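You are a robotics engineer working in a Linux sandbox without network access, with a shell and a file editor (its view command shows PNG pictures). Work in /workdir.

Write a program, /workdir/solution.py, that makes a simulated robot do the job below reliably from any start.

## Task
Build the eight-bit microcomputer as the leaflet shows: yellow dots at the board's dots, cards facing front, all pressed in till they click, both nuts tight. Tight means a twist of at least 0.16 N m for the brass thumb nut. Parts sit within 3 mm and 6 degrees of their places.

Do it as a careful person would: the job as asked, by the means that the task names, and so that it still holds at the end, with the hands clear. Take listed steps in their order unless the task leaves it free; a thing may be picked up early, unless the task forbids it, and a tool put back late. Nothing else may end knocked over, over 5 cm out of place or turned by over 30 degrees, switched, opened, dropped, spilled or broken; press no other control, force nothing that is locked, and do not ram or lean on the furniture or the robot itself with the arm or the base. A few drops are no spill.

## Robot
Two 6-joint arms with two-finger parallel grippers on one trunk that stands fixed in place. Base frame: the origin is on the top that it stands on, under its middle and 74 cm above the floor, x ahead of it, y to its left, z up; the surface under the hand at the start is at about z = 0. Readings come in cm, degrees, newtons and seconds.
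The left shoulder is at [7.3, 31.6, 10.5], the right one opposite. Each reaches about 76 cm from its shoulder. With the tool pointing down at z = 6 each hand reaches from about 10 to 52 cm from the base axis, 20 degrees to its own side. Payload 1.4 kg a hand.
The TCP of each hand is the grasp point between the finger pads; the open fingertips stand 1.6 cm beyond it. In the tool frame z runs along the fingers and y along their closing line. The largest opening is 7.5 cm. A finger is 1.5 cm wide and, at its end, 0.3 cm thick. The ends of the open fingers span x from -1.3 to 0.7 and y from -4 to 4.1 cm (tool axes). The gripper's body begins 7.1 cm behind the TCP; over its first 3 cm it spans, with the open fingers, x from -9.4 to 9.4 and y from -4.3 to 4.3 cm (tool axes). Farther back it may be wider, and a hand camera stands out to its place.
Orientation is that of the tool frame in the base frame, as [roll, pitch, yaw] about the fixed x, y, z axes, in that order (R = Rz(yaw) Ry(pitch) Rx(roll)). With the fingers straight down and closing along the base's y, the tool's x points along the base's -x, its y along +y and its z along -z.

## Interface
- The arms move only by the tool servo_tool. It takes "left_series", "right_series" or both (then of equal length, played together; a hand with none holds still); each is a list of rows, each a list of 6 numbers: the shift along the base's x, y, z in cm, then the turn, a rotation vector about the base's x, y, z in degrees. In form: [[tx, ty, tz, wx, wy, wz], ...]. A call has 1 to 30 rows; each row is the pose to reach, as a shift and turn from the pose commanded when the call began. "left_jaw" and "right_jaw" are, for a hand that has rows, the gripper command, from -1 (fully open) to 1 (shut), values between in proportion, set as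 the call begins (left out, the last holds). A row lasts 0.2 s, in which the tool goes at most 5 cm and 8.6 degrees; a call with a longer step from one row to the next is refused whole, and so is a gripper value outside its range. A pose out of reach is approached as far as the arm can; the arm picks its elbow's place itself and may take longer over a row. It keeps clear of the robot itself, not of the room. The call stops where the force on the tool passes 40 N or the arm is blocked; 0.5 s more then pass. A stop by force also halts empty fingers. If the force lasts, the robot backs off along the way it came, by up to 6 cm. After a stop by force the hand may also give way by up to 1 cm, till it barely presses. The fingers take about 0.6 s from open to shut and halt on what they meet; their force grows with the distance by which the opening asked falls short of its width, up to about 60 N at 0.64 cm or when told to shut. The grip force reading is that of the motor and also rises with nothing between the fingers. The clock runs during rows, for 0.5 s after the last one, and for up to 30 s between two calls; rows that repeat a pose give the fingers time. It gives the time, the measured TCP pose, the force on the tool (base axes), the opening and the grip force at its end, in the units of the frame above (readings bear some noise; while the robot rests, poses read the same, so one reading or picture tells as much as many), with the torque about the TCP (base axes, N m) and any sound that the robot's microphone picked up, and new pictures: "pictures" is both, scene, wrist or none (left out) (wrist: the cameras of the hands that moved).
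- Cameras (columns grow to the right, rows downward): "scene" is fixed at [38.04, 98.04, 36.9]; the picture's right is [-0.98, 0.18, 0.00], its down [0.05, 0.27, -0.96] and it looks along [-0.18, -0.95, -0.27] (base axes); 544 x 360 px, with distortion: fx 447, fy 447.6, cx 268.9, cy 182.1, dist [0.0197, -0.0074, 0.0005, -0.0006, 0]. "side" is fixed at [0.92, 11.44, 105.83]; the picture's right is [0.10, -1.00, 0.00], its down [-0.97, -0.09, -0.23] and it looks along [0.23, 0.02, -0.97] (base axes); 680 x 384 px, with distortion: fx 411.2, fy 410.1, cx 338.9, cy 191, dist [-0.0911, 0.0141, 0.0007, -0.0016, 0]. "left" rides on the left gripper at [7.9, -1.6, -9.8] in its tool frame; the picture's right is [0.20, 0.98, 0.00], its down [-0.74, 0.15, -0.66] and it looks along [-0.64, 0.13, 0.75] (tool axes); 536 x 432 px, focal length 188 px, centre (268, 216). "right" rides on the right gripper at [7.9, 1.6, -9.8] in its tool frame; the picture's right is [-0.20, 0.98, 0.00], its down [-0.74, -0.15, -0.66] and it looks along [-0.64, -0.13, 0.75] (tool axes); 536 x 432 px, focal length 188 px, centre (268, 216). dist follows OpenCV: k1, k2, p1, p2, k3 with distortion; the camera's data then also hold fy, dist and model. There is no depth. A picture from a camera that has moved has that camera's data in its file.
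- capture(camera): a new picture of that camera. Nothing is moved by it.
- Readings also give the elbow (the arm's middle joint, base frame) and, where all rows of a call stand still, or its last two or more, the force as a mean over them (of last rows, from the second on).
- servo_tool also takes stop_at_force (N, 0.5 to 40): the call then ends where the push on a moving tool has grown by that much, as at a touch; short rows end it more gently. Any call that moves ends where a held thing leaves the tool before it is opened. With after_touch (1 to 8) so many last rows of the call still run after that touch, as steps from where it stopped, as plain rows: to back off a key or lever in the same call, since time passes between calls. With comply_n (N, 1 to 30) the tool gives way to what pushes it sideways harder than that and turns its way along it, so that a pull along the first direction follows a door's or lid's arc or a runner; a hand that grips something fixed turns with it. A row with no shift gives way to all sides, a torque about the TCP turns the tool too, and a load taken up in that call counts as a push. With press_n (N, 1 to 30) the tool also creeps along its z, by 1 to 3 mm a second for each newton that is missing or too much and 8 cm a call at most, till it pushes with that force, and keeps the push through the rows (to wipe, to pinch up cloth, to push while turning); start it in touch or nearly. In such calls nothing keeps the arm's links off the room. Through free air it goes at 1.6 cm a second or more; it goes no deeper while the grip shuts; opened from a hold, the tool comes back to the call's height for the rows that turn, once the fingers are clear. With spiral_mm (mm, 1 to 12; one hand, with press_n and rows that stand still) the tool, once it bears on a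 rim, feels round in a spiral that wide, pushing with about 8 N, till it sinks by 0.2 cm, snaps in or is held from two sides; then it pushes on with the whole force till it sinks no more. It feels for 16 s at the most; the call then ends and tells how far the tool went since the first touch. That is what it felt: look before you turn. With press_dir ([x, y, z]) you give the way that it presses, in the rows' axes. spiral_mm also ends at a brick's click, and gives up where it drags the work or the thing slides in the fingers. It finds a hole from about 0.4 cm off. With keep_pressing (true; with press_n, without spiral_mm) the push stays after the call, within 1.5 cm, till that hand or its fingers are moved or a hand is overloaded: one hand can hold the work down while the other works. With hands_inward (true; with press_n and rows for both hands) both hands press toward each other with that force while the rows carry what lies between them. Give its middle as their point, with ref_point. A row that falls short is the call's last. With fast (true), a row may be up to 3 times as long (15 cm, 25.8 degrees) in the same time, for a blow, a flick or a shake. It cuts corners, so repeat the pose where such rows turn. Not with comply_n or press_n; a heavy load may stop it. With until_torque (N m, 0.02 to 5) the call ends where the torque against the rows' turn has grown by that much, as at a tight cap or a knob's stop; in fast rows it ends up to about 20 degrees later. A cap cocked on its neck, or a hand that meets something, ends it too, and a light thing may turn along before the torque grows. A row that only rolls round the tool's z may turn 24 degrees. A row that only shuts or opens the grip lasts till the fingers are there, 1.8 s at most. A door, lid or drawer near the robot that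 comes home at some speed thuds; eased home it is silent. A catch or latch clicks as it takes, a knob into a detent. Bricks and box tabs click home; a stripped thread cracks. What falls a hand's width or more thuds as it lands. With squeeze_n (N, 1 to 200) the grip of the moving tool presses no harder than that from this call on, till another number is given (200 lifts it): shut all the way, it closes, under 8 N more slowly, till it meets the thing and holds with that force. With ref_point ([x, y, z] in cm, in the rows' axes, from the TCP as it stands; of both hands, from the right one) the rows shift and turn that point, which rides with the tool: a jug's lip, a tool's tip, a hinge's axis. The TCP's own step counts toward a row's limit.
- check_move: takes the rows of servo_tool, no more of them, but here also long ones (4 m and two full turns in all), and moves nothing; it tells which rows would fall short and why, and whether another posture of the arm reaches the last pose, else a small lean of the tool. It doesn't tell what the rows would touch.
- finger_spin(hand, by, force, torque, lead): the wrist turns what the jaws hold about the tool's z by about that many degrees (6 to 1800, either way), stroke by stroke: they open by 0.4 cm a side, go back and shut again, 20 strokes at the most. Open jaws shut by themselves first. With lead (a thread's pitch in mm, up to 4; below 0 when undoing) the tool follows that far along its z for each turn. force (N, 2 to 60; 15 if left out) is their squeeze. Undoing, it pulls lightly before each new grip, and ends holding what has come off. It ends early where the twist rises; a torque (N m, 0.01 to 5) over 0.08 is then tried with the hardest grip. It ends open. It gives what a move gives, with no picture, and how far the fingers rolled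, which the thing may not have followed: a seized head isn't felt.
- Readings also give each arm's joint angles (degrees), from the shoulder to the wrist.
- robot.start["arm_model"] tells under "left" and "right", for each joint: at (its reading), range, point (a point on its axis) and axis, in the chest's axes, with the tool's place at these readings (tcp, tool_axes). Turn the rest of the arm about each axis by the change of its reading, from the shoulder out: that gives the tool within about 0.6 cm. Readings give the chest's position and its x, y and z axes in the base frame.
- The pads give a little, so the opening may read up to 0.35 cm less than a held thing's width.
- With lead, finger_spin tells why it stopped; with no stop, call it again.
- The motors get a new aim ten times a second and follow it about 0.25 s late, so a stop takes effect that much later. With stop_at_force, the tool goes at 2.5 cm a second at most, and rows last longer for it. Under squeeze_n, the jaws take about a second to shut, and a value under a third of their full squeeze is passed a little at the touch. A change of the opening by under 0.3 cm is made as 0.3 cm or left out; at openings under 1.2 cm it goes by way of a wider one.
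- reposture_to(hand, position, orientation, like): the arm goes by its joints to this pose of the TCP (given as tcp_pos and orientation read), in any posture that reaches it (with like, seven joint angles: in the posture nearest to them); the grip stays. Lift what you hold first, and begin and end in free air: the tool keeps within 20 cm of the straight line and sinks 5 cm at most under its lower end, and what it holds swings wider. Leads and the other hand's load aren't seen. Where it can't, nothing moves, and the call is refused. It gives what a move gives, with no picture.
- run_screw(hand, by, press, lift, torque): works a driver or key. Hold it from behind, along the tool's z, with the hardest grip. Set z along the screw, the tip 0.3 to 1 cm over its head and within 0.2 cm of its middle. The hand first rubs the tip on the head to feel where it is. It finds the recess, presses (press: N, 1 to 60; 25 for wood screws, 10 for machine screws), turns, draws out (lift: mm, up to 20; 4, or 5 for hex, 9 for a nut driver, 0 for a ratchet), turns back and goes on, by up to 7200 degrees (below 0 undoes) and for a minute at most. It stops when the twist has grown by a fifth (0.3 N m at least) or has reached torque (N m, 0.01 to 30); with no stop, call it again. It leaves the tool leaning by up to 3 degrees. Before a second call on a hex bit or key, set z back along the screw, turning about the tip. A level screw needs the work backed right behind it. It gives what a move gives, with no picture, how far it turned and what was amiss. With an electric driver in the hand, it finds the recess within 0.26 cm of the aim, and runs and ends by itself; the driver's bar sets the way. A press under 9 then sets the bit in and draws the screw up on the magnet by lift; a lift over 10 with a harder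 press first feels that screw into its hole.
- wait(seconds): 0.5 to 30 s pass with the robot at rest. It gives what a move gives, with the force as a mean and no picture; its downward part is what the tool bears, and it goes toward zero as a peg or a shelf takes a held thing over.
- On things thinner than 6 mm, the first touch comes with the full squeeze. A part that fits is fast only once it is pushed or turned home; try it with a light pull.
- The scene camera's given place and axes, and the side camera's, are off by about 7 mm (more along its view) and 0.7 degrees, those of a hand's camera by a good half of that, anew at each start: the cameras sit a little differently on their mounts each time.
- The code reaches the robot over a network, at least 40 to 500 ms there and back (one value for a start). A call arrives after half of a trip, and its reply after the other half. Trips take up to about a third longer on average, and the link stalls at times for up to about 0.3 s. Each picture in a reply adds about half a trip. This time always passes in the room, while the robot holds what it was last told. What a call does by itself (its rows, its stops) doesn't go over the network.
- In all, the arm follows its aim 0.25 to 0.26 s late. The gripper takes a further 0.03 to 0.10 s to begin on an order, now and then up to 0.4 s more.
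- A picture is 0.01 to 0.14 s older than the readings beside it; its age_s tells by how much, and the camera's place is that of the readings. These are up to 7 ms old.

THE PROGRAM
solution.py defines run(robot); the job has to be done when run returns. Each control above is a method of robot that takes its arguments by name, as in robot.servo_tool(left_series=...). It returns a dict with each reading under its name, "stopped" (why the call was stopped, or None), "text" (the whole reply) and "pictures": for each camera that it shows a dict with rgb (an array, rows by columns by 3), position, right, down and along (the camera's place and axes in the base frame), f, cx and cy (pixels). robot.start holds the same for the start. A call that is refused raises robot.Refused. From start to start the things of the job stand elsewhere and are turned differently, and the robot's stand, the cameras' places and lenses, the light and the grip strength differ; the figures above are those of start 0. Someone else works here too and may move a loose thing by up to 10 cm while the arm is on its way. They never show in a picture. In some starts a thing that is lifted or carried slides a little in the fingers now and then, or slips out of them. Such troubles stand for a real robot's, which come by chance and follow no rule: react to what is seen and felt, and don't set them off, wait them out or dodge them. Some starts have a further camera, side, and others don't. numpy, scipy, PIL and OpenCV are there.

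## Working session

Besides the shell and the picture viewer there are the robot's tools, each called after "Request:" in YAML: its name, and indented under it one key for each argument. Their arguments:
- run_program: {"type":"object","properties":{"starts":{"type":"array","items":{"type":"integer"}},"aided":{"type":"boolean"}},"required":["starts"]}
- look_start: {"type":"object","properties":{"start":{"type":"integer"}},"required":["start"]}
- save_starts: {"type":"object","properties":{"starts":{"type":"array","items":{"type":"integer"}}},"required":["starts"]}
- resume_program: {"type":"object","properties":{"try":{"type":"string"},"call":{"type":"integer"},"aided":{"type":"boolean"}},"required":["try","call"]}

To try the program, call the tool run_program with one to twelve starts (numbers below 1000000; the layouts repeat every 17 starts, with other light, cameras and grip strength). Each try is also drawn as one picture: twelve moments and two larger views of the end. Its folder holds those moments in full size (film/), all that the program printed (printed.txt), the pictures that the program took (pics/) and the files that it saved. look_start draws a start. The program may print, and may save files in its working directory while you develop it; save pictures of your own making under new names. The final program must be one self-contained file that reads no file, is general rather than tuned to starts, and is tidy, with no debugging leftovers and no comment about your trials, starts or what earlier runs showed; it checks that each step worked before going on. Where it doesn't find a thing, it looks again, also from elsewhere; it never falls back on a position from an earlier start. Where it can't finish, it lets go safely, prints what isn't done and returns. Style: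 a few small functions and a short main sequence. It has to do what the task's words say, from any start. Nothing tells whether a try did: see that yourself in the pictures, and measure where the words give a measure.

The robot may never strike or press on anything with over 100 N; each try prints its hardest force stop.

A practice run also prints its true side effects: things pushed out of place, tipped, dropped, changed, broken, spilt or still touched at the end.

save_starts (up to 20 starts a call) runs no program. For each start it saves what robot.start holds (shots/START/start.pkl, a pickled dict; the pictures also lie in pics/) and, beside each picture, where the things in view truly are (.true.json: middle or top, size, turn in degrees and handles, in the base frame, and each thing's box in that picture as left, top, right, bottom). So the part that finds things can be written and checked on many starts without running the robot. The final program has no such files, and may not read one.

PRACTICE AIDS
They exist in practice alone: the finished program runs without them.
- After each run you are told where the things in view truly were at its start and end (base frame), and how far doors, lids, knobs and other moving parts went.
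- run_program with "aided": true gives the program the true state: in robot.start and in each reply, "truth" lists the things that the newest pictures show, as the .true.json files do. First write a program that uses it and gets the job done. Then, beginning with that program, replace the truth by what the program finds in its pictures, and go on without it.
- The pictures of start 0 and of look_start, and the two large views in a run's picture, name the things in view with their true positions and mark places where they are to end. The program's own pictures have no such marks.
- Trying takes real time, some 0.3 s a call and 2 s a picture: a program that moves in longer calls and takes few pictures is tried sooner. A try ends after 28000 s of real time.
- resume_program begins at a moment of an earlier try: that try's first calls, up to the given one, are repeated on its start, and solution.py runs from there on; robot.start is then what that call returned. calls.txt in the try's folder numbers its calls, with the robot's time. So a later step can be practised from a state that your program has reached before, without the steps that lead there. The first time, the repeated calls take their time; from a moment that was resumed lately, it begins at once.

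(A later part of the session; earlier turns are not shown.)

```bash
cd /workdir && cat src/f_survey.py src/g_skills.py
```

```text
# ---------------------------------------------------------------- finding things

PLAIN = {"board": 0.22, "tray": 0.34, "rack": 0.17, "bar": 0.29}
OVER_TRAY = [(0, -6, 0), (0, 6, 0), (-4, 10, 0), (4, -10, 0), (4, 10, 0), (-4, -10, 0), (0, 0, 0)]


def look_from(bench, arm, T):
    """Takes a picture with the tool at T; the result is the arm as it stood then."""
    bench.travel(arm, np.clip(arm.solve(T), LOWEST + 2, HIGHEST - 2))
    arm.snap()
    return copy(arm)


def look_around(bench, arm):
    return [look_from(bench, arm, flat(*SHOULDERS[arm.side][:2], swing * np.sign(SHOULDERS[arm.side][1])) @ pose([21, 0, 17], [0, 170, 0]))
            for swing in (-75, -40, -5, 30)]


def look_toward(bench, point, height=17, aside=0):
    """Takes a picture with the nearer arm that has a point in the middle of its free rows."""
    arm = min(bench.arms, key=lambda arm: norm(point[:2] - SHOULDERS[arm.side][:2]))
    x, y = point[:2] - SHOULDERS[arm.side][:2]
    stances = grid(np.arange(19, 39, 1.5), [height, height - 4], range(165, 201, 5))
    tools = flat(*SHOULDERS[arm.side][:2], np.degrees(np.arctan2(y, x)) + aside) @ [
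        pose([radius, 0, z], [0, pitch, 0]) for radius, z, pitch in stances]
    rows = pixels(inv(tools @ arm.mount)[:, :3] @ [*point, 1])[:, 1]
    costs = np.abs(rows - 125) + 5 * (height - stances[:, 1]) + 0.5 * np.abs(stances[:, 2] - 170) + 0.2 * arm.strain(tools, 0)
    for T in tools[np.argsort(costs)]:
        if bench.clearance(arm, arm.solve(T), arm.gap) > 1.5:
            return look_from(bench, arm, T)
    raise Setback("the %s arm finds no place to look from" % arm.side)


def in_view(view, places, within=44):
    seen = apply(inv(view.camera), places[:, :3, 3])
    return (np.abs(pixels(seen) - [268, 130]) < [268, 145]).all(1) & (norm(seen, axis=1) < within) & (seen[:, 2] > 5)


def guesses(bench, thing, views):
    """Where the views suggest that a stand or the bar lies, the likeliest place first."""
    spots = grid(np.arange(5, 56, 1.2), np.arange(-50, 66, 1.2), [0.3])
    spots = spots[bench.distance(spots, [thing] + [part for part in bench.parts if part.host is thing]) > 0]
    places = flat(spots[:, :1], spots[:, 1:2], np.arange(0, 360 if thing is bench.board else 180, 7.5)).reshape(-1, 4, 4)
    scores = np.zeros(len(places))
    for view in views:
        seen = np.flatnonzero(in_view(view, places))
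        alike = thing.likeness(view.image, view.hidden(), inv(view.camera) @ places[seen], TABLE, 0.6)
        if thing not in bench.stands:
            alike = by_edges(bench, view, thing, places[seen], alike)
        scores[seen] = np.maximum(scores[seen], alike)
    return places[promising(scores, places[:, :2, 3], 3, 9)]


def by_edges(bench, view, thing, places, alike):
    """Colour alone does not tell the bar from other pale strips, so the best places are rated by their edges too."""
    scores = np.zeros(len(places))
    for k in promising(alike, places[:, :2, 3], 20, 2.5):
        scores[k] = best(bench.sight(view, thing, places[k:k + 1], (2, 2, 0.5, 1, 1, 5))).worth
    return scores


def sort_cards(view, rack):
    """Tells by their colours in which slots the cards stand."""
    cards = [card for card in rack.cards if card.host in (None, rack)]
    scores = rack.tabs(view.image, view.hidden(), inv(view.camera) @ rack.pose[None])[..., 0]
    for card, slot in zip(cards, linear_sum_assignment(-scores)[1]):
        card.host, card.local = rack, rack.slots[slot]


def facing(view, card):
    """Evidence that a card's chips are on the side where they are thought to be; below 0 if they are on the other."""
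    T = inv(view.camera) @ card.pose
    eye = unit(inv(T)[:3, 3] - [0, 0, 4])
    uv = pixels(apply(T, grid([-2.9, 2.9], [0.2 * np.sign(eye[1])], [3.8, 5.6])))[None]
    if not 0.35 < abs(eye[1]) < 0.8 or card.colour[0] < 100 or sample(view.hidden(), uv).any() or (uv < 0).any():
        return 0
    chips, bare = tones(sample(view.image, uv))[0].reshape(2, 2, 3).transpose(1, 0, 2)
    return -eye[1] * (norm(bare - chips, axis=1).mean() - 0.35)


def confirm(bench, thing, guess):
    """Looks closely at a guess, again where that puts the thing elsewhere; true if it is plainly there."""
    for _ in range(3):
        view = look_toward(bench, guess[:3, 3])
        places = around(guess, 9, 0.75, steps(174 if thing is bench.board else 90, 6))
        if thing is bench.rack and all(card.host is None for card in thing.cards):
            thing.put(places[thing.likeness(view.image, view.hidden(), inv(view.camera) @ places).argmax()])
            sort_cards(view, thing)
        fit = best(bench.sight(view, thing, places, (2, 2, 1.5, 3, 3, 5), 5, reaches=WIDEST))
        if fit.worth < PLAIN[thing.name] / 2:
            break
        near = norm(fit.pose[:2, 3] - guess[:2, 3]) < 4
        guess = flat(*fit.pose[:2, 3], yaw_of(fit.pose))
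        if fit.worth > PLAIN[thing.name] and near:
            thing.put(fit.pose if thing in bench.stands else guess)
            if thing in bench.stands:
                bench.see_stand(view, thing, 1)
            return view


def find(bench, thing, views=()):
    """Finds a stand or the bar: where it last was, else by these views, else by new ones along the table."""
    if thing.local is None or not confirm(bench, thing, thing.pose):
        for x in (None, 15, 29, 43):
            if x:
                views = [look_toward(bench, np.array([x, y, 0])) for y in range(48, -49, -16)]
            if any(confirm(bench, thing, guess) for guess in guesses(bench, thing, views)):
                return
        raise Setback("the %s is not to be seen" % thing.name)


def read_rack(bench, views):
    """Finds out which way the cards face and where each of them stands."""
    rack, evidence = bench.rack, 0
    for aside in (0, 20, -20, 35, -35):
        views = [view for view in views if in_view(view, rack.pose[None])[0]] + [look_toward(bench, rack.pose[:3, 3], 15, aside)]
        for view in views[::-1]:
            if bench.see_stand(view, rack, 3):
                if view is views[-1] and aside == 0:
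                    sort_cards(view, rack)
                evidence += sum(facing(view, card) for card in rack.cards)
        if abs(evidence) > 0.4:
            break
        views = []
    if evidence < 0:
        rack.put(rack.pose @ flat(0, 0, 180))
        for card in rack.cards:
            card.local = pose(-2 * card.local[:3, 3] * [1, 1, 0]) @ card.local


def yellow_patches(view):
    """The rays to a picture's yellow patches, among which are the chips' dots and the nuts."""
    _, _, sizes, centres = cv2.connectedComponentsWithStats(yellow(view.image) & (1 - view.hidden()))
    uv = centres[1:][sizes[1:, cv2.CC_STAT_AREA] > 4]
    return np.c_[(uv - CENTRE) / FOCAL, np.ones(len(uv))]


def beneath(bench, view, ray, height):
    """What bears a thing whose top, at that height, lies on a ray; and the frame on it under that point."""
    for host, level in ((bench.tray, TRAY_FLOOR), (bench.board, SOCKET_TOP - 0.2), (None, 0)):
        frame = host.pose if host else pose()
        camera = inv(frame) @ view.camera
        eye, way = camera[:3, 3], camera[:3, :3] @ ray
        point = eye + way * (level + height - eye[2]) / min(way[2], -0.01)
        if host is None or (np.abs(point) < host.highs[0])[:2].all():
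            return host, frame @ flat(*point[:2], 0, level)


def candidates(bench, view, parts, middle):
    """For each yellow patch about the middle that no known thing explains: its host, and each part's best fit there."""
    known = [part for part in bench.parts if part.local is not None and part not in parts]
    for ray in yellow_patches(view):
        host, T = beneath(bench, view, ray, 1)
        if norm(T[:2, 3] - middle[:2]) < 13 and all(other.distance(apply(T, [[0, 0, 1]]))[0] > 0.7 for other in known):
            fits = []
            for part in parts:
                foot = beneath(bench, view, ray, part.mark[2])[1]
                places = around(foot, 1, 0.2, np.arange(0, 1 if part.kind == "nut" else 360, 9)) @ flat(*-part.mark[:2])
                fits.append(best(bench.sight(view, part, places, part.slack(0.003 if host is bench.tray else 0.3),
                                             12 if part.colour == SILVER else 2, host.colour if host else TABLE, NARROW)))
            yield host, T, fits


def find_loose(bench, parts, points):
    """Looks at these points till each of the chips and nuts is plainly seen at a patch of its own."""
    spots, worths, places = [], np.zeros((len(parts), 200)), {}
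    for count, point in enumerate(points):
        view = look_toward(bench, point, 12)
        for stand in (bench.board, bench.tray):
            if stand.distance([point])[0] < 8:
                bench.see_stand(view, stand, 3)
        for host, T, fits in candidates(bench, view, parts, point):
            spots.append(T[:2, 3])
            column = np.argmax(norm(spots - T[:2, 3], axis=1) < 2.5)
            for row, fit in enumerate(fits):
                if fit.worth > worths[row, column]:
                    worths[row, column], places[row, column] = fit.worth, (host, inv(host.pose) @ fit.pose if host else fit.pose)
        chosen = list(zip(*linear_sum_assignment(-worths)))
        if min(worths[key] for key in chosen) > (0.27 - 0.02 * count if count < len(points) - 1 else 0.13):
            for part, key in zip(parts, chosen):
                part.host, part.local = places[key]
            return
    raise Setback("the %s is not to be seen" % parts[min(chosen, key=lambda key: worths[key])[0]].name)


def survey(bench):
    views = []
    for arm in bench.arms:
        arm.resync()
        arm.follow(bench.rise(arm, arm.read, 15.5))
    for arm in bench.arms:
        own = look_around(bench, arm)
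        arm.calibrate(own)
        views += own
    for thing in bench.stands + [part for part in bench.parts if part.kind == "bar"]:
        find(bench, thing, views)
    for view in views:
        for stand in bench.stands:
            if in_view(view, stand.pose[None], 38)[0]:
                bench.see_stand(view, stand, 3)
    read_rack(bench, views)
    bench.rack.home = bench.rack.pose
    find_loose(bench, [part for part in bench.parts if part.kind in ("chip", "nut")], apply(bench.tray.pose, OVER_TRAY))


# ---------------------------------------------------------------- picking and placing

TILTS = [tilt for tilt in range(-45, 46, 5) if tilt]


def fits(bench, arm, part, T, grasp):
    """Whether the open hand is clear of the other things and of the robot itself with the part at T."""
    q = arm.solve(up(0.3) @ T @ grasp)
    mates = [card for card in bench.rack.cards if card.host is part.host is bench.rack]
    if bench.clearance(arm, q, part.width + 1.2, [part, *mates]) < 0.1:
        return False
    hand = apply(arm.tool_at(q), HAND)[:, :2]
    if norm(hand - SHOULDERS[arm.side][:2], axis=1).min() > 12 and norm(hand, axis=1).min() > 7:
        return True
    bench.make_way(arm)
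    return arm.can_reach(q)


def free_spots(bench, part):
    """Poses on the table, between the arms, where a part may be set down."""
    spots = flat(*grid(np.arange(17, 45, 3), np.arange(-18, 28, 3), range(0, 360, 30)).T)
    outline = part.model.points[::9] * [1, 1, 0] + [0, 0, 0.5]
    return [T for T in spots if norm(T[:2, 3] - SHOULDERS["left"][:2]) > 16 and bench.distance(apply(T, outline), [part]).min() > 2.5]


def swivels(bench, card):
    """Poses to which a card may be turned together with its rack, which must stay near its own place."""
    rack, poses = bench.rack, []
    for T in around(card.pose, 0, 1, steps(21, 7)):
        after = T @ inv(card.local)
        change = split(inv(rack.home) @ after)
        if norm(change[:2]) < 3.5 and abs(change[5]) < 23 and bench.distance(apply(after, rack.model.points), [rack, *rack.cards]).min() > 0.5:
            poses.append(T)
    return poses


def plan(bench, part):
    """The arm and grasp for a part, and where it goes: None for its seat, or a spot to take it anew."""
    spots = swivels(bench, part) if part.kind == "card" else free_spots(bench, part)
    places = np.array([part.pose, *(bench.board.pose @ part.seat @ flat(0, 0, part.turns)), *spots, part.pose])
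    seats, between = slice(1, 1 + len(part.turns)), slice(1 + len(part.turns), None)
    detour = (60 if part.kind == "card" else 25) + 0.1 * norm(places[between, :2, 3] - part.pose[:2, 3], axis=1)
    keys = [(arm, yaw, tilt) for arm in bench.arms for yaw in part.yaws for tilt in TILTS]
    holds = [(arm, hold(part.height, yaw, tilt, 1.5 * (part.kind == "bar"))) for arm, yaw, tilt in keys]
    effort = np.array([abs(key[2]) * (0.5 + abs(key[2]) / 40) + 6 * part.tries[key] for key in keys])
    costs, checked = np.array([arm.strain(places @ grasp, max(2.5, part.depth + 1.5)) for arm, grasp in holds]), set()
    while True:
        take, give = effort + costs[:, 0], costs[:, seats].min(1)
        there, onward = take[:, None] + costs[:, between], (effort + give)[:, None] + costs[:, between]
        via = there.min(0) + onward.min(0) + detour
        first = last = np.argmin(take + give)
        if (take + give)[first] <= via.min():
            stop = []
        else:
            stop = [between.start + via.argmin()]
            first, last = there[:, via.argmin()].argmin(), onward[:, via.argmin()].argmin()
        legs = [(first, 0), (last, 1 + costs[last, seats].argmin())] + [(k, place) for k in (first, last) for place in stop]
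        if max(costs[leg] for leg in legs) == np.inf:
            raise Setback("no arm can bring the %s to its place" % part.name)
        if checked.issuperset(legs):
            part.tries[keys[first]] += 1
            return *holds[first], places[stop[0]] if stop else None
        k, place = next(leg for leg in legs if leg not in checked)
        checked.add((k, place))
        if not fits(bench, holds[k][0], part, places[place], holds[k][1]):
            costs[k, place] = np.inf


def easiest(bench, arm, part, T, lift):
    """Of the ways in which the held part may lie at T, the one that suits the arm best."""
    spins = flat(0, 0, part.turns)
    tools = T @ spins @ inv(part.local)
    cramped = [bench.clearance(arm, arm.solve(up(lift) @ tool), arm.gap) < 0.3 for tool in tools]
    return spins[np.argmin(arm.strain(tools, lift) + 0.05 * np.abs(joints_for(arm.side, tools)[:, 5]) + 99 * np.array(cramped))]


def hover(bench, arm, T, height):
    foot = (T @ arm.held.local)[2, 3] if arm.held else apply(T, FINGERTIP)[2]
    bench.travel(arm, bench.rise(arm, arm.solve(T), foot + height)[-1])


def correct_height(arm, part, rise):
    """Puts a part higher or lower, on the line along which the arm's camera saw it."""
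    way = part.pose[:3, 3] - arm.camera[:3, 3]
    part.put(pose(way * rise / way[2]) @ part.pose, part.host)


def look_at(bench, arm, part, reach=0, afresh=True):
    """Takes a picture and fits a part at rest, after its stand. A card is where its rack puts it."""
    arm.snap()
    seen = afresh and part.host and bench.see_stand(arm, part.host, reach)
    if part.kind != "card":
        seen = bench.see_part(arm, part, reach * (0.4 if seen else 0.8), 0.3 if part.host is bench.board else 0.003)
    if not seen:
        raise Setback("the %s is not where it should be" % part.name)


def approach(bench, arm, part, grasp):
    """Brings the open fingers over a part; false if it lies so differently that the grasp no longer suits."""
    hover(bench, arm, part.pose @ grasp, 4)
    arm.jaws(part.width + 1.8)
    before = part.pose
    look_at(bench, arm, part, 3)
    return norm(split(inv(before) @ part.pose)[3:]) < 15


def feel_ground(arm, part, grasp):
    """Touches the ground on both sides of a part, which tells its height better than a picture."""
    arm.settle(up(0.5) @ part.pose @ grasp, FINGERTIP, 0.2)
    arm.lower(part.height + 1.2)
    error = arm.lowest() - part.pose[2, 3]
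    if abs(error) > 0.8:
        raise Setback("the fingers don't meet the ground beside the %s" % part.name)
    correct_height(arm, part, error)


def grip(bench, arm, part, grasp):
    """Steers the open fingers round a part and shuts them."""
    def offset():
        return split(inv(part.pose @ grasp @ pose(FINGERTIP)) @ arm.pose @ pose(FINGERTIP))

    arm.go(up(1.6) @ part.pose @ grasp)
    look_at(bench, arm, part)
    grounded = part.host in (None, bench.tray)
    if grounded:
        feel_ground(arm, part, grasp)
    for _ in range(3):
        arm.settle(part.pose @ grasp, FINGERTIP, 0.08)
        look_at(bench, arm, part, afresh=not grounded)
        if norm(offset()[:3]) < 0.15:
            break
    arm.push(0)
    arm.jaws(0, 30 if part.kind == "chip" else 60)
    if abs(arm.gap - part.width) > 0.3:
        raise Setback("the fingers missed the %s" % part.name)
    off = offset() * [1, 0, 1, 0, 1, 0]
    part.put(arm.pose @ inv(grasp @ pose(FINGERTIP) @ pose(off[:3], off[3:]) @ pose(-FINGERTIP)), arm)
    arm.held = part


def let_go(arm, host):
    part = arm.held
    arm.push(0)
    arm.held = None
    part.put(part.pose, host)
    arm.jaws(part.width + 1.2)
    arm.go(up(part.top - part.height + 0.8) @ arm.pose, 1)


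def set_down(bench, arm, spot, host=None):
    part = arm.held
    T = spot @ easiest(bench, arm, part, spot, 2.5) @ inv(part.local)
    hover(bench, arm, T, 2.5)
    arm.settle(up(0.6) @ T, part.local[:3, 3], 0.2)
    arm.lower(1.4)
    let_go(arm, host)
    part.put(flat(*part.pose[:2, 3], yaw_of(part.pose), spot[2, 3]), host)


def swivel(bench, arm, slot, spot):
    """Turns the rack a little by the card that the hand grips in it."""
    card = arm.held
    arm.go(spot @ inv(card.local), 0.5)
    bench.rack.put(card.pose @ inv(slot))
    let_go(arm, bench.rack)
    card.local = slot


def fetch(bench, part):
    """Gets a part into a hand that can fit it, by way of a better place if need be."""
    for _ in range(4):
        arm, grasp, spot = plan(bench, part)
        if not approach(bench, arm, part, grasp):
            continue
        part.source = part.host, part.local
        grip(bench, arm, part, grasp)
        if spot is not None and part.kind == "card":
            swivel(bench, arm, part.source[1], pose(part.pose[:3, 3] - spot[:3, 3]) @ spot)
            continue
        arm.go(up(1.5) @ arm.pose, 1)
        if spot is None:
            return
        set_down(bench, arm, spot)
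    raise Setback("the %s can't be handed over" % part.name)
```

```bash
cd /workdir && cat dev.py; cat solution.py; cat edit.py; cat build.sh; cat data.py; ls runs/028_start68 runs/028_start68/film; ls runs/028_start68/pics | wc -l
```

```text
import sys,pickle,time,os,traceback,zlib
sys.path.insert(0,'/workdir')
import prog
from prog import *
np.set_printoptions(precision=2,suppress=True,linewidth=200)
LOG=open('log.txt','w');ROBOT=[None];N=[0];LAST={};T0=time.time()
def now(): return getattr(ROBOT[0],'_n',1)-1+N[0]
def say(*a): print('[%s]'%now(),*[str(x).replace('np.float64','') for x in a],file=LOG,flush=True)
def wrap(cls,name):
    def deco(f):
        old=getattr(cls,name)
        setattr(cls,name,lambda *a,**k:f(old,*a,**k));return f
    return deco
@wrap(Arm,'note')
def _(old,s,o):
    old(s,o);ROBOT[0]=s.robot;s.F=np.array(o[s.side+'_ft_force']);s.M=np.array(o[s.side+'_wrist_torque']);s.t=o['time'];s.ff=o[s.side+'_finger_force']
    extra=[l for l in o['text'].split('\n') if not any(l.startswith(x) for x in('time','left_','right_','chest','left joints','right joints','truth','stops so','stopped'))]
    if (extra or o['stopped']) and o is not s.robot.start: say('  !!',o['stopped'],extra)
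Arm.__getstate__=lambda s:{k:v for k,v in s.__dict__.items() if k not in('robot','image')}
Arm.__copy__=lambda s:(lambda c:(c.__dict__.update(s.__dict__),c)[1])(Arm.__new__(Arm))
@wrap(Arm,'snap')
def _(old,s):
    robot=s.robot;got=[]
    class Spy:
        def capture(_,**k): got.append(robot.capture(**k));return got[0]
    s.robot=Spy();old(s);s.robot=robot;s.n=now();s.truth=got[0].get('truth')
    LAST.setdefault('snaps',[]).append(dict(n=s.n,side=s.side,read=s.read,gap=s.gap,mount=s.mount,gain=s.gain,errors=s.errors.copy(),truth=s.truth,held=s.held and (s.held.name,s.held.local)))
def draw(image,hidden,model,T,z=2,crop=(0,0,536,262)):
    im=cv2.resize(np.ascontiguousarray(image.astype(np.uint8)[...,::-1]),None,fx=z,fy=z,interpolation=cv2.INTER_CUBIC)
    pts,out,step=model.edges(T,hidden)
    if len(pts):
        uv,n,w=nearest_edges(image,T,pts,out,step,1);r=((uv-pixels(apply(T,pts)))*n).sum(1);w=w/(1+(r/.45)**2)**2
        for p,k in zip((pixels(apply(T,pts))+.5)*z-.5,w): cv2.circle(im,tuple(int(round(a*16)) for a in p),10,(255,255,0) if k>.3 else (0,0,255),-1,cv2.LINE_AA,4)
    return im[crop[1]*z:crop[3]*z,crop[0]*z:crop[2]*z][::-1,::-1]
@wrap(prog,'track')
def _(old,image,hidden,model,start,*a):
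    T,q=old(image,hidden,model,start,*a);LAST['track']=(image,hidden,model,T);LAST['q']=q;return T,q
def dump(tag,z=2,crop=(0,0,536,262)):
    cv2.imwrite('%04d_%s.jpg'%(now(),tag.replace(' ','_')),draw(*LAST['track'],z=z,crop=crop),[1,88])
def _keep(arm,thing): LAST.setdefault('fits',[]).append(dict(n=arm.n,side=arm.side,name=thing.name,T=LAST['track'][3],q=LAST['q'],on={p.name:p.local for p in BENCH[0].parts if p.host is thing},host=getattr(thing.host,'name',None) or getattr(thing.host,'side',None)))
BENCH=[None]
@wrap(Arm,'settle')
def _(old,s,T,point,*a,**k):
    n=now();r=old(s,T,point,*a,**k);say('   settle',now()-n,apply(s.pose,point)-apply(T,point),split(inv(T)@s.pose)[3:],'bias',s.bias);return r
@wrap(Arm,'push')
def _(old,s,F,*a):
    P=s.pose;r=old(s,F,*a)
    if F: say('   push',F,s.F,apply(s.pose,FINGERTIP)-apply(P,FINGERTIP))
@wrap(Arm,'jaws')
def _(old,s,gap,*a):
    old(s,gap,*a)
    if gap==0: say('   grip',s.gap,s.ff)
@wrap(Arm,'follow')
def _(old,s,path,*a,**k):
    old(s,path,*a,**k)
    if k or (len(path)==1 and s.gap<2.5 and not s.held): say('   turn',s.twist,s.aim-s.read,s.gap)
@wrap(prog,'plan')
def _(old,b,part):
    t=time.time();r=old(b,part);g=r[1];say(' plan',part.name,r[0].side,'tilt %.0f'%np.degrees(np.arccos(-g[2,2])),r[0].solve(part.pose@g),None if r[2] is None else split(r[2]),'%.1fs'%(time.time()-t));return r
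@wrap(prog,'strokes')
def _(old,b,part):
    r=old(b,part);say(' strokes',r[0].side,len(r[1])*6,'tilt %.0f'%np.degrees(np.arccos(-r[1][0][2,2])));return r
for name in('insert','press_top','tighten','set_down','grip','gauge','swivel','recover','inspect','withdraw'):
    wrap(prog,name)(lambda old,*a,name=name:(say(' '+name),old(*a))[1])
@wrap(prog,'fit')
def _(old,b,part):
    BENCH[0]=b;save(b);say('FIT',part.name,'real %.0f cpu %.0f'%(time.time()-T0,time.process_time()))
    try: return old(b,part)
    except Setback as e: say('SETBACK',e);raise
@wrap(prog,'recover')
def _(old,b,part):
    try: return old(b,part)
    except Setback as e: say('SETBACK in recover',e);raise
@wrap(prog,'best')
def _(old,fits):
    r=old(fits);LAST['best']=r;return r
def note_fit(arm,thing,kind):
    f=LAST['best']
    LAST.setdefault('fits',[]).append(dict(n=arm.n,side=arm.side,name=thing.name,kind=kind,T=inv(arm.camera)@thing.pose,q=f.quality,w=f.worth,on={p.name:p.local for p in BENCH[0].parts if p.host is thing},host=getattr(thing.host,'name',None) or getattr(thing.host,'side',None)))
@wrap(Bench,'see_stand')
def _(old,b,arm,stand,reach=0):
    BENCH[0]=b;P=stand.pose;r=old(b,arm,stand,reach);f=LAST['best'];note_fit(arm,stand,'stand')
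    say('    see',stand.name,'' if r else 'NOT','w %.2f q %.2f'%f[:2],reach or '',split(inv(P)@stand.pose));return r
@wrap(Bench,'see_part')
def _(old,b,arm,part,*a):
    P=part.pose;r=old(b,arm,part,*a);f=LAST['best'];note_fit(arm,part,'part')
    say('    see',part.name,'' if r else 'NOT','w %.2f q %.2f'%f[:2],split(inv(P)@part.pose)[[0,1,2,5]]);return r
@wrap(Bench,'see_held')
def _(old,b,arm):
    part=arm.held;P=part.pose;old(b,arm);f=LAST['best'];note_fit(arm,part,'held')
    tr=true_rel(getattr(arm,'truth',None),part);e=split(inv(b.board.pose@part.seat)@part.pose)
    say('    held','w %.2f q %.2f'%f[:2],'moved %.2f'%norm((part.pose-P)[:3,3]),'rel',e[[0,1,2,5]],'true',tr)
@wrap(prog,'land')
def _(old,b,arm,T,*a):
    r=old(b,arm,T,*a);say('  landed',(T-arm.held.seat)[:3,3],'miss',r);return r
@wrap(prog,'correct_height')
def _(old,arm,part,rise): say('  height %.2f'%rise);old(arm,part,rise)
@wrap(Arm,'can_reach')
def _(old,s,q):
    r=old(s,q);say('   can_reach',s.side,q,r);return r
@wrap(Bench,'sight')
def _(old,b,arm,thing,places,slack,tries=1,*a,**k):
    r=old(b,arm,thing,places,slack,tries,*a,**k)
    if tries==5: say('  confirm',thing.name,['%.2f/%.2f'%f[:2] for f in r],split(max(r,key=lambda f:f.worth).pose) if r else '')
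    return r
@wrap(Arm,'calibrate')
def _(old,s,views): old(s,views);say('mount',s.side,split(s.mount@inv(MOUNTS[s.side])),'gain',s.gain)
@wrap(prog,'facing')
def _(old,view,card):
    r=old(view,card)
    if r: say('    facing',card.name,'%.2f'%r)
    return r
@wrap(prog,'find_loose')
def _(old,b,parts,points):
    old(b,parts,points)
    for p in parts: say('  found',p.name,getattr(p.host,'name',None),split(p.local)[[0,1,2,5]])
@wrap(prog,'survey')
def _(old,b):
    BENCH[0]=b;old(b);say('SURVEYED',[split(t.pose)[[0,1,5]] for t in b.stands+[b.parts[12]]],[round(c.local[1,3],1) for c in b.rack.cards])
def save(b,name='state'): open('%s_%d.pkl'%(name,now()),'wb').write(zlib.compress(pickle.dumps(b)))
def finish():
    pickle.dump({k:LAST.get(k) for k in('snaps','fits')},open('data.pkl','wb'));say('END real %.0f cpu %.0f'%(time.time()-T0,time.process_time()))
def load(f):
    b=pickle.loads(zlib.decompress(open('/workdir/runs/'+f,'rb').read()))
    for k,a in enumerate(b.arms): a.errors=b.state[10*k:10*k+10]
    return b
def resume(robot,f):
    b=load(f);N[0]=int(f[:-4].split('_')[-1])
    for a in b.arms: a.robot=robot;a.note(robot.start)
    return b
LAY=pickle.load(open('/workdir/layouts.pkl','rb'))
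def layout(robot):
    B=[t for t in robot.start['truth'] if 'main' in t['name']][0]
    return min(range(17),key=lambda k:norm(np.array([t for t in LAY[k] if 'main' in t['name']][0]['centre'])-B['centre']))
def cheat(b,lay):
    L=LAY[lay]
    g=lambda n:[flat(*t['centre'][:2],t['yaw'],t['foot_top_z'][0]) for t in L if n in t['name']]
    b.board.put(g('main')[0]);b.tray.put(g('processor')[0]@flat(3.09,-4.77,0,-.4));b.rack.put(g('red c')[0]@flat(0,.12,0,-.8))
    src=[g('processor')[0],*g('memory'),g('window')[0],g('timer')[0],g('clock')[0],g('relay')[0]]+[g(c[0].split()[0]+' c')[0]@pose([0,.12,0],[2.3,0,0]) for c in CARDS]+g('bar')+g('nut')
    for p,T in zip(b.parts,src): p.put(T,dict(chip=b.tray,nut=b.tray,card=b.rack,bar=None)[p.kind])
def true_rel(truth,part):
    B=[t for t in truth or [] if 'main' in t['name']]
    if not B: return None
    S=flat(*B[0]['centre'][:2],B[0]['yaw'])@part.seat
    w=part.name.split();key=w[0]+' c' if part.kind=='card' else w[-2] if w[-1]=='chip' else w[-1]
    C=[t for t in truth if key in t['name']]
    if not C: return None
    c=min(C,key=lambda t:norm(t['centre'][:2]-S[:2,3]))
    return np.r_[apply(inv(S),[*c['centre'][:2],c['foot_top_z'][0]]),(c['yaw']-B[0]['yaw']+180)%360-180,c['tilt']]
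import sys; sys.path.insert(0,'/workdir')
from dev import *
def run(robot):
  try: prog.run(robot)
  except Exception: say(traceback.format_exc());print('crash')
  finally: finish()
def sub(f,a,b,n=1):
    f='/workdir/src/'+f;s=open(f).read();assert a in s,(f,a);open(f,'w').write(s.replace(a,b,n))
def between(f,a,b,new):
    f='/workdir/src/'+f;s=open(f).read();i=s.index(a);j=s.index(b,i) if b else len(s);open(f,'w').write(s[:i]+new+s[j:])
#!/bin/sh
cd /workdir; cat src/*.py > prog.py
import pickle,glob,os,numpy as np,cv2
from prog import *
np.set_printoptions(precision=2,suppress=True,linewidth=200)
def image(f): return cv2.imread(f)[...,::-1].astype(np.float32)
def snaps(d):
    D=pickle.load(open(d+'/data.pkl','rb'));S=D['snaps'] or []
    F=sorted((f for f in glob.glob(d+'/pics/*.png') if '/000_' not in f),key=lambda f:int(f.split('/')[-1].split('_')[0]))[-len(S):]
    for s,f in zip(S,F): s['file']=f
    return D,S
def arm_of(run,s):
    a=Arm.__new__(Arm);a.side,a.read,a.gap,a.mount,a.errors,a.held=s['side'],s['read'],s['gap'],s['mount'],s['errors'].copy(),None;a.n=s['n'];a.truth=s['truth']
    a.image=image(s['file']);return a
PARTS={p.name:p for p in make_parts()}
def fits(pattern,name):
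    for d in sorted(glob.glob('/workdir/runs/'+pattern)):
        if not os.path.exists(d+'/data.pkl'): continue
        D,S=snaps(d);run=d.split('/')[-1];S={s['n']:s for s in S}
        last={}
        for s in S.values(): last[s['side']]=s['mount']
        for f in D['fits'] or []:
            if name in f['name'] and f['n'] in S:
                s=dict(S[f['n']],mount=last[f['side']]);a=arm_of(run,s)
                hidden=a.hidden(moved(PARTS[s['held'][0]].solids,s['held'][1]) if s['held'] and f['name']!=s['held'][0] else [])
                yield dict(f,run=run,arm=a,image=a.image,hidden=hidden,held=s['held'])
def ortho(image,T,z,x0,x1,y0,y1,res):
    X,Y=np.meshgrid(np.arange(x0,x1,1/res),np.arange(y1,y0,-1/res));P=apply(T,np.stack([X,Y,0*X+z],-1));uv=pixels(P).astype(np.float32)
    return cv2.remap(image,uv,None,cv2.INTER_CUBIC),uv,P
runs/028_start68:
calls.txt
data.pkl
film
film.png
log.txt
pics
printed.txt
solution.py
state_134.pkl
state_194.pkl
state_276.pkl
state_321.pkl
state_394.pkl
state_480.pkl
state_49.pkl
state_543.pkl
state_591.pkl
state_638.pkl
state_687.pkl
state_741.pkl
state_783.pkl

runs/028_start68/film:
00_0s.png
01_57s.png
02_193s.png
03_303s.png
04_471s.png
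05_895s.png
06_1106s.png
07_1515s.png
08_1866s.png
09_2302s.png
10_3145s.png
11_3397s.png
820
```

```bash
cd /workdir && for d in runs/028_*; do echo "== $d"; grep -E "FIT|SETBACK|END" $d/log.txt | cut -c1-110 | awk '{printf "%s | ", $0} END {print ""}' | sed -e 's/real [0-9]* cpu [0-9]*//g' ; done
```

```text
== runs/028_start68
[49] FIT processor  | [134] FIT first memory chip  | [194] FIT second memory chip  | [276] FIT window chip  | [321] FIT timer  | [394] FIT clock  | [480] FIT relay  | [543] FIT red card  | [591] FIT yellow card  | [638] FIT blue card  | [687] FIT white card  | [741] FIT black card  | [783] FIT bar  | [829] SETBACK the bar is not in its seat | [927] SETBACK in recover the bar is not to be seen | [1028] SETBACK in recover the bar is not to be seen | [1133] SETBACK in recover the bar is not to be seen | [1235] SETBACK in recover the bar is not to be seen | [1341] SETBACK in recover the bar is not to be seen | [1451] SETBACK in recover the bar is not to be seen | [1454] END  | 
== runs/028_start70
[55] FIT processor  | [122] FIT first memory chip  | [188] SETBACK the first memory chip did not click | [194] FIT first memory chip  | [205] SETBACK the first memory chip is not where it should be | [213] FIT first memory chip  | [223] SETBACK the fingers missed the first memory chip | [229] FIT first memory chip  | [244] SETBACK the left arm was stopped in row 5 (left hand): the held thing left the tool; the commanded pose  | [252] FIT first memory chip  | [264] SETBACK the left arm was stopped in row 5 (left hand): the held thing left the tool; the commanded pose  | [272] FIT first memory chip  | [286] SETBACK the left arm was stopped in row 5 (left hand): the held thing left the tool; the commanded pose  | [294] FIT first memory chip  | [306] SETBACK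 the left arm was stopped in row 5 (left hand): the held thing left the tool; the commanded pose  | [312] END  | 
== runs/028_start71
[52] FIT processor  | [57] SETBACK the processor is not where it should be | [70] FIT processor  | [83] SETBACK the processor is not where it should be | [94] FIT processor  | [99] SETBACK the processor is not where it should be | [112] FIT processor  | [112] SETBACK no arm can bring the processor to its place | [123] FIT processor  | [351] SETBACK the processor does not enter | [365] FIT processor  | [562] SETBACK the processor does not enter | [578] FIT processor  | [814] SETBACK the processor does not enter | [835] END  | 
== runs/028_start73
[53] FIT processor  | [119] FIT first memory chip  | [169] FIT second memory chip  | [244] FIT window chip  | [287] FIT timer  | [357] FIT clock  | [433] FIT relay  | [483] FIT red card  | [538] FIT yellow card  | [576] FIT blue card  | [622] FIT white card  | [673] FIT black card  | [722] FIT bar  | [845] FIT back nut  | [1118] SETBACK the back nut is not where it should be | [1140] FIT back nut  | [1146] SETBACK the back nut is not where it should be | [1156] FIT back nut  | [1160] SETBACK the back nut is not where it should be | [1182] FIT back nut  | [1189] SETBACK the back nut is not where it should be | [1210] SETBACK in recover the back nut is not to be seen | [1232] FIT back nut  | [1232] SETBACK no arm can bring the back nut to its place | [1254] SETBACK in recover the back nut is not to be seen | [1259] END  | 
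== runs/028_start74
[47] FIT processor  | [105] FIT first memory chip  | [148] FIT second memory chip  | [206] FIT window chip  | [263] FIT timer  | [340] SETBACK the timer sits badly in the fingers | [354] FIT timer  | [358] SETBACK the timer is not where it should be | [368] FIT timer  | [450] SETBACK the timer sits badly in the fingers | [463] FIT timer  | [947] SETBACK the timer does not enter | [960] FIT timer  | [964] SETBACK the timer is not where it should be | [974] FIT timer  | [1029] FIT clock  | [1101] FIT relay  | [1175] FIT red card  | [1241] SETBACK the red card did not click | [1246] SETBACK in recover the red card can't be taken up again | [1251] SETBACK in recover the red card can't be taken up again | [1256] SETBACK in recover the red card can't be taken up again | [1260] SETBACK in recover the red card can't be taken up again | [1263] SETBACK in recover the red card can't be taken up again | [1265] SETBACK in recover the red card can't be taken up again | [1269] END  | 
== runs/028_start75
[63] FIT processor  | [118] FIT first memory chip  | [184] SETBACK the first memory chip did not click | [191] FIT first memory chip  | [209] SETBACK the left arm was stopped in row 5 (left hand): the held thing left the tool; the commanded pose  | [216] FIT first memory chip  | [233] SETBACK the fingers missed the first memory chip | [240] FIT first memory chip  | [262] SETBACK the left arm was stopped in row 5 (left hand): the held thing left the tool; the commanded pose  | [269] FIT first memory chip  | [286] SETBACK the left arm was stopped in row 3 (left hand): the held thing left the tool; the commanded pose  | [292] FIT first memory chip  | [309] SETBACK the left arm was stopped in row 5 (left hand): the held thing left the tool; the commanded pose  | [316] FIT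 first memory chip  | [336] SETBACK the left arm was stopped in row 5 (left hand): the held thing left the tool; the commanded pose  | [342] END  | 
== runs/028_start80
[43] FIT processor  | [101] FIT first memory chip  | [161] FIT second memory chip  | [255] FIT window chip  | [298] SETBACK the fingers missed the window chip | [306] FIT window chip  | [320] SETBACK the fingers missed the window chip | [328] FIT window chip  | [411] FIT timer  | [474] SETBACK the timer did not click | [480] FIT timer  | [496] SETBACK the right arm was stopped in row 1 (right hand): the held thing left the tool; the commanded pos | [502] FIT timer  | [522] SETBACK the right arm was stopped in row 6 (right hand): the held thing left the tool; the commanded pos | [528] FIT timer  | [551] SETBACK the right arm was stopped in row 4 (right hand): the held thing left the tool; the commanded pos | [557] FIT timer  | [577] SETBACK the right arm was stopped in row 5 (right hand): the held thing left the tool; the commanded pos | [583] FIT timer  | [606] SETBACK the right arm was stopped in row 1 (right hand): the held thing left the tool; the commanded pos | [612] FIT timer  | [631] SETBACK the right arm was stopped in row 6 (right hand): the held thing left the tool; the commanded pos | [637] END  | 
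== runs/028_start82
[48] FIT processor  | [136] FIT first memory chip  | [230] FIT second memory chip  | [329] FIT window chip  | [418] FIT timer  | [512] FIT clock  | [609] FIT relay  | [760] FIT red card  | [836] FIT yellow card  | [894] FIT blue card  | [946] FIT white card  | [1019] FIT black card  | [1080] FIT bar  | [1116] SETBACK the right arm was stopped in row 4 (right hand): the held thing left the tool; the commanded po | [1210] SETBACK in recover the bar is not to be seen | [1325] SETBACK in recover the bar is not to be seen | [1420] SETBACK in recover the bar is not to be seen | [1518] SETBACK in recover the bar is not to be seen | [1616] SETBACK in recover the bar is not to be seen | [1725] SETBACK in recover the bar is not to be seen | [1728] END  | 
== runs/028_start84
[47] FIT processor  | [120] FIT first memory chip  | [181] FIT second memory chip  | [241] FIT window chip  | [321] FIT timer  | [383] FIT clock  | [440] FIT relay  | [506] FIT red card  | [519] SETBACK the red card is not where it should be | [527] FIT red card  | [533] SETBACK the red card is not where it should be | [541] FIT red card  | [593] FIT yellow card  | [641] FIT blue card  | [696] FIT white card  | [763] FIT black card  | [809] FIT bar  | [897] SETBACK the bar is not where it should be | [998] SETBACK in recover the bar is not to be seen | [1096] SETBACK in recover the bar is not to be seen | [1191] SETBACK in recover the bar is not to be seen | [1288] SETBACK in recover the bar is not to be seen | [1382] SETBACK in recover the bar is not to be seen | [1475] SETBACK in recover the bar is not to be seen | [1479] END  | 
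```

```bash
cd /workdir && awk -F'[][]' '$2>=150 && $2<=246' runs/028_start70/log.txt | cut -c1-200 | grep -v "see board  w" 
```

```text
[150]     held w 0.29 q 0.70 moved 0.02 rel [ 0.51 -0.01  1.03 -0.06] true [0.5  0.1  1.03 1.   0.  ]
[152]    push 7 [-3.1  1.  10. ] [-0.05 -0.01 -0.04]
[153]     held w 0.20 q 0.41 moved 0.02 rel [ 0.49  0.01  0.36 -0.07] true [0.4  0.1  0.33 1.   0.  ]
[153]   landed [0.5  0.   0.36] miss [-0.01  0.01  0.  ]
[153]   height -0.00
[157]     held w 0.26 q 0.46 moved 0.01 rel [-0.02  0.21  1.4   0.02] true [-0.1   0.2   1.33  1.    1.  ]
[161]    settle 4 [-0.04  0.    0.1 ] [ 0.11  0.01 -0.  ] bias [-0.11 -0.45  0.32  0.14 -0.12  0.01]
[162]     held w 0.32 q 0.72 moved 0.01 rel [-0.01 -0.03  0.82  0.05] true [-0.1  -0.    0.83  1.    1.  ]
[164]    push 7 [-1.2  1.3  9.6] [-0.1  -0.09 -0.07]
[165]     held w 0.33 q 0.68 moved 0.00 rel [ 0.   -0.02  0.14  0.02] true [-0.1  -0.    0.13  1.    1.  ]
[165]   landed [0.   0.   0.36] miss [ 0.   -0.02 -0.22]
[166]    push 10 [-0.1  0.7 12.9] [-0.03 -0.02 -0.04]
[167]    push 13 [-1.1  1.2 16. ] [ 0.01  0.02 -0.04]
[170]   !! None ['heard: snap']
[171]  press_top
[175]    settle 2 [0.02 0.02 0.06] [-0.06 -0.1  -0.19] bias [-0.07 -0.46  0.22  0.08 -0.02 -0.12]
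[177]    settle 1 [-0.07  0.01  0.1 ] [ 0.17 -0.19 -0.1 ] bias [-0.07 -0.46  0.22  0.08 -0.02 -0.12]
[180]    push 10 [-2.2  0.3 12.8] [-0.06 -0.02 -0.1 ]
[181]    push 13 [-3.2  1.  16. ] [-0.04 -0.03 -0.04]
[182]    push 16 [-0.5  1.4 18.5] [-0.05 -0.03 -0.03]
[183]    push 19 [-1.5  1.  22.5] [-0.01  0.04 -0.03]
[184]    push 22 [-0.7  0.4 24.9] [-0.12  0.03 -0.36]
[185]    push 25 [-3.   0.6 27.8] [-0.15  0.15 -0.21]
[186]    push 28 [-1.8  0.3 32.1] [-0.01  0.03 -0.03]
[188] SETBACK the first memory chip did not click
[188]  recover
[194]   found first memory chip board [   1.86   -6.46    1.62 -179.85]
[194] FIT first memory chip real 442 cpu 74
[194]  plan first memory chip left tilt 5 [-31.69   6.53 117.9   51.39  88.14 -30.77] [ 20.   6.   0.   0.   0. 120.] 0.7s
[197]     see first memory chip  w 0.12 q 0.20 [  -1.22   -0.03    0.03 -171.41]
[197]  plan first memory chip left tilt 5 [-32.46   9.49 114.19  54.31  88.53 -40.13] None 0.7s
[200]     see first memory chip  w 0.15 q 0.21 [ 0.22 -0.09  0.06 -2.79]
[200]  grip
[202]     see first memory chip  w 0.14 q 0.19 [ 0.03 -0.45  0.1  -8.62]
[204]    settle 2 [-0.06  0.03  0.11] [ 0.18 -0.11  0.11] bias [-0.14 -0.55  0.24  0.15 -0.07 -0.14]
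[205]     see first memory chip NOT w 0.10 q 0.18 [-0. -0.  0. -0.]
[205] SETBACK the first memory chip is not where it should be
[205]  recover
[213]   found first memory chip board [ 2.16 -2.8   1.58  0.13]
[213] FIT first memory chip real 466 cpu 81
[213]  plan first memory chip left tilt 5 [-26.38  23.49  97.48  65.15  93.94 -25.44] None 0.7s
[216]     see first memory chip  w 0.21 q 0.36 [ 0.19  0.34  0.06 -5.93]
[216]  grip
[218]     see first memory chip  w 0.22 q 0.50 [-0.02  0.12  0.05  6.34]
[220]    settle 2 [ 0.01  0.03 -0.01] [ 0.26 -0.02  0.31] bias [ 0.06 -0.39  0.37  0.08 -0.01  0.24]
[221]     see first memory chip  w 0.21 q 0.49 [ 0.11 -0.11  0.08  0.59]
[223]    grip 0.0 20.4
[223] SETBACK the fingers missed the first memory chip
[223]  recover
[229]   found first memory chip board [2.94 2.28 1.64 7.92]
[229] FIT first memory chip real 485 cpu 85
[229]  plan first memory chip left tilt 10 [-26.75  20.97  99.06  53.32  85.58 -33.22] None 0.8s
[232]     see first memory chip  w 0.38 q 0.50 [ 0.13 -0.28  0.09 -7.5 ]
[232]  grip
[234]     see first memory chip  w 0.31 q 0.55 [-0.05  0.06 -0.11  0.2 ]
[237]    settle 3 [ 0.01  0.01 -0.04] [ 0.05 -0.07  0.17] bias [-0.07 -0.27  0.17  0.15 -0.08 -0.04]
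[238]     see first memory chip  w 0.25 q 0.52 [ 0.01 -0.02  0.01 -0.56]
[239]    settle 1 [0.06 0.   0.04] [-0.04 -0.21  0.16] bias [-0.07 -0.27  0.17  0.15 -0.08 -0.04]
[240]     see first memory chip  w 0.25 q 0.55 [-0.01  0.03 -0.03 -0.01]
[242]    grip 3.62 26.1
[243]  insert
[244]   !! stopped in row 5 (left hand): the held thing left the tool; the commanded pose is now the measured one []
[244] SETBACK the left arm was stopped in row 5 (left hand): the held thing left the tool; the commanded pose is now the measured one
[244]  recover
```

```bash
cd /workdir && for d in runs/028_*; do echo "== $d"; grep -E "FIT|heard|press_top|push (1[0-9]|2[0-9])" $d/log.txt | sed -e 's/real [0-9]* cpu [0-9]*//g' -e 's/ *push \([0-9]*\).*/p\1/' -e "s/ *!! None \['heard: \(.*\)'\]/<\1>/" -e 's/^\[\([0-9]*\)\] *FIT/\nFIT/' -e 's/^\[[0-9]*\]//' | tr '\n' ' ' | sed -e 's/FIT/\n/g' | cut -c1-170 | head -15; echo; done
```

```text
== runs/028_start68
 
 processor  p10 p13   press_top p10 p13 p16 p19 <snap> p22  
 first memory chip  p10 p13   press_top p10 p13 <snap> p16  
 second memory chip  p10 p13   press_top p10 p13 <snap> p16  
 window chip  p10 <snap> p13  
 timer  p10 p13   press_top p10 p13 p16 <snap> p19  
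 clock  p10 p13   press_top p10 p13 p16 <snap> p19  
 relay  p10 <snap> p13  
 red card  p10 p10 p10 p13 p16 <snap> p19  
 yellow card  p10 p10 p10 p13 p16 <snap> p19  
 blue card  p10 p10 p10 p13 <snap> p16  
 white card  p10 p10 p10 p13 <snap> p16  
 black card  p10 p10 p10 <snap> p13  
 bar  

== runs/028_start70
 
 processor  p10 p13   press_top p10 p13 p16 <snap> p19  
 first memory chip  p10 p13 <snap>   press_top p10 p13 p16 p19 p22 p25 p28  
 first memory chip   
 first memory chip   
 first memory chip   
 first memory chip   
 first memory chip   
 first memory chip  

== runs/028_start71
 
 processor   
 processor   
 processor   
 processor   
 processor   
 processor   
 processor  

== runs/028_start73
 
 processor  p10 p13   press_top p10 p13 p16 <snap> p19  
 first memory chip  p10 <snap> p13  
 second memory chip  p10 p13   press_top p10 p13 <snap> p16  
 window chip  p10 <snap> p13  
 timer  p10 p13   press_top p10 p13 <snap> p16  
 clock  p10 p13   press_top p10 p13 <snap> p16  
 relay  p10 <snap> p13  
 red card  p10 p10 p10 <snap> p13  
 yellow card  p10 p10 <snap> p10  
 blue card  p10 p10 p10 <snap> p13  
 white card  p10 p10 p10 <snap> p13  
 black card  p10 p10 p10 p13 p16 p19 <snap> p22  
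 bar   
 back nut   

== runs/028_start74
 
 processor  p10 <snap> p13  
 first memory chip  p10 <snap> p13  
 second memory chip  p10 p13   press_top p10 <snap> p13  
 window chip  p10 p13   press_top p10 <snap> p13  
 timer   
 timer   
 timer   
 timer   
 timer   
 timer  p10 p13   press_top <snap> p10  
 clock  p10 <snap> p13  
 relay  <snap> p10  
 red card  p10 p10 p10 p13 p16 p19 p22   press_top p10 p13 p16 p19 p22 p25 p28 

== runs/028_start75
 
 processor  p10 p13   press_top p10 <snap> p13  
 first memory chip  p10 p13 <snap>   press_top p10 p13 p16 p19 p22 p25 p28  
 first memory chip   
 first memory chip   
 first memory chip   
 first memory chip   
 first memory chip   
 first memory chip  

== runs/028_start80
 
 processor  p10 p13   press_top p10 p13 p16 p19 <snap> p22  
 first memory chip  p10 p13   press_top p10 p13 <snap> p16  
 second memory chip  p10 p13   press_top p10 p13 <snap> p16  
 window chip   
 window chip   
 window chip  p10 p13   press_top p10 p13 <snap> p16  
 timer  p10 p13 <snap>   press_top p10 p13 p16 p19 p22 p25 p28  
 timer   
 timer   
 timer   
 timer   
 timer   
 timer  

== runs/028_start82
 
 processor  p10 p13   press_top p10 p13 <snap> p16  
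 first memory chip  p10 p13   press_top p10 p13 <snap> p16  
 second memory chip  p10 p13   press_top p10 <snap> p13  
 window chip  p10 p13   press_top p10 p13 <snap> p16  
 timer  p10 p13   press_top p10 p13 <snap> p16  
 clock  p10 p13   press_top p10 p13 <snap> p16  
 relay  p10 p13   press_top p10 <snap> p13  
 red card  p10 p10 p10 p10 p13 p16 <snap> p19  
 yellow card  p10 p10 p10 p13 p16 p19 <snap> p22  
 blue card  p10 p10 p10 p13 p16 <snap> p19  
 white card  p10 p10 p10 p13 p16 p19 p22   press_top p10 p13 p16 p19 <snap> p22  
 black card  p10 p10 p10 p13 p16 p19 <snap> p22  
 bar  

== runs/028_start84
 
 processor  p10 p13   press_top p10 p13 <snap> p16  
 first memory chip  p10 p13   press_top p10 p13 <snap> p16  
 second memory chip  p10 p13   press_top p10 p13 <snap> p16  
 window chip  p10 <snap> p13  
 timer  p10 p13 <snap>  
 clock  p10 p13   press_top p10 <snap> p13  
 relay  p10 p13   press_top p10 p13 p16 <snap> p19  
 red card   
 red card   
 red card  p10 p10 p10 <snap> p13  
 yellow card  p10 p10 p10 <snap> p13  
 blue card  p10 p10 p10 p13 <snap> p16  
 white card  p10 p10 p10 p10 p13 <snap> p16  
 black card  p10 p10 p10 p13 <snap> p16  
```

```bash
cd /workdir && awk -F'[][]' '$2>=255 && $2<=345' runs/028_start80/log.txt | cut -c1-170 | grep -v "settle" 
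```

```text
[255] FIT window chip real 610 cpu 73
[256]    can_reach right [ -1.29  -4.9  134.78  60.82  88.5    2.65] True
[256]  plan window chip right tilt 10 [ -1.29  -4.56 135.24  60.03  88.5    2.65] None 1.7s
[259]     see tray  w 0.25 q 0.40 3 [-0.14 -0.21 -0.02  0.22  0.15 -0.32]
[259]     see window chip  w 0.22 q 0.59 [-0.04 -0.41 -0.    1.47]
[259]  grip
[261]     see tray  w 0.22 q 0.43  [ 0.09  0.02  0.02 -0.26 -0.03  0.45]
[261]     see window chip  w 0.21 q 0.63 [-0.01 -0.01  0.   -0.79]
[263]   !! None ["right hand out of reach, approached as far as the arm can: row 2 (row 2: the arm would meet the robot's body; short by 0.4 cm and 0.0 degrees)"]
[263]   height 0.60
[265]   !! None ["right hand out of reach, approached as far as the arm can: row 5 (row 5: the arm would meet the robot's body; short by 0.4 cm and 1.0 degrees)"]
[274]     see window chip  w 0.19 q 0.43 [ 0.03  0.11 -0.   -0.14]
[285]     see window chip  w 0.18 q 0.46 [-0.   -0.05  0.    0.54]
[296]     see window chip  w 0.20 q 0.51 [-0.03 -0.02 -0.   -0.32]
[298]    grip 0.0 17.8
[298] SETBACK the fingers missed the window chip
[298]  recover
[304]     see tray  w 0.32 q 0.48 3 [-0.03  0.23  0.01 -0.06  0.76 -0.03]
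[306]     see tray  w 0.43 q 0.43 3 [-0.24  0.14  0.07  0.04 -0.38 -0.29]
[306]   found window chip tray [  3.36   9.49   0.4  179.48]
[306] FIT window chip real 664 cpu 77
[307]    can_reach right [ -1.05  -4.92 134.69  61.2   89.55   3.15] True
[307]  plan window chip right tilt 10 [ -1.05  -4.58 135.14  60.4   89.55   3.15] None 2.3s
[310]     see tray  w 0.25 q 0.40 3 [ 0.17 -0.36 -0.11  0.14 -0.29 -0.1 ]
[310]     see window chip  w 0.20 q 0.60 [-0.01 -0.41 -0.    1.05]
[310]  grip
[312]     see tray  w 0.23 q 0.46  [ 0.14  0.05  0.03 -0.19 -0.29  0.25]
[312]     see window chip  w 0.22 q 0.66 [-0.   -0.01 -0.   -0.66]
[315]   !! None ["right hand out of reach, approached as far as the arm can: row 5 (row 5: the arm would meet the robot's body; short by 0.3 cm and 0.0 degrees)"]
[315]   height -0.04
[318]     see window chip  w 0.20 q 0.61 [0.   0.11 0.   0.82]
[320]    grip 0.0 3.6
[320] SETBACK the fingers missed the window chip
[320]  recover
[326]     see tray  w 0.32 q 0.48 3 [-0.09  0.24 -0.    0.16  0.89  0.08]
[328]     see tray  w 0.43 q 0.44 3 [-0.18  0.07  0.09 -0.17 -0.31 -0.34]
[328]   found window chip tray [  3.36   9.48   0.4  179.24]
[328] FIT window chip real 690 cpu 82
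[329]    can_reach right [ -1.15   0.9  131.32  63.87  89.33   3.28] True
[330]    can_reach right [ -1.15   0.9  131.32  63.87  89.33   3.28] True
[331]    can_reach right [ 56.63   6.67 126.1   60.83  98.24 -31.67] True
[332]    can_reach right [ 46.96 -11.21 137.4   50.99  86.58 -42.14] True
[332]  plan window chip right tilt 15 [ -1.15   1.26 131.73  63.1   89.33   3.28] [ 20. -18.   0.   0.   0.   0.] 2.7s
[335]     see tray  w 0.26 q 0.44 3 [ 0.25 -0.23 -0.08  0.01 -0.34  0.11]
[335]     see window chip  w 0.11 q 0.23 [-0.04 -0.05 -0.   11.81]
[335]  grip
[337]     see tray  w 0.21 q 0.42  [-0.07  0.06  0.07 -0.2  -0.31  0.12]
[337]     see window chip  w 0.19 q 0.56 [ -0.03  -0.29   0.   -11.01]
[339]   height -0.24
[343]     see window chip  w 0.14 q 0.41 [-0.06 -0.05  0.   -0.13]
[345]    grip 3.61 26.4
```

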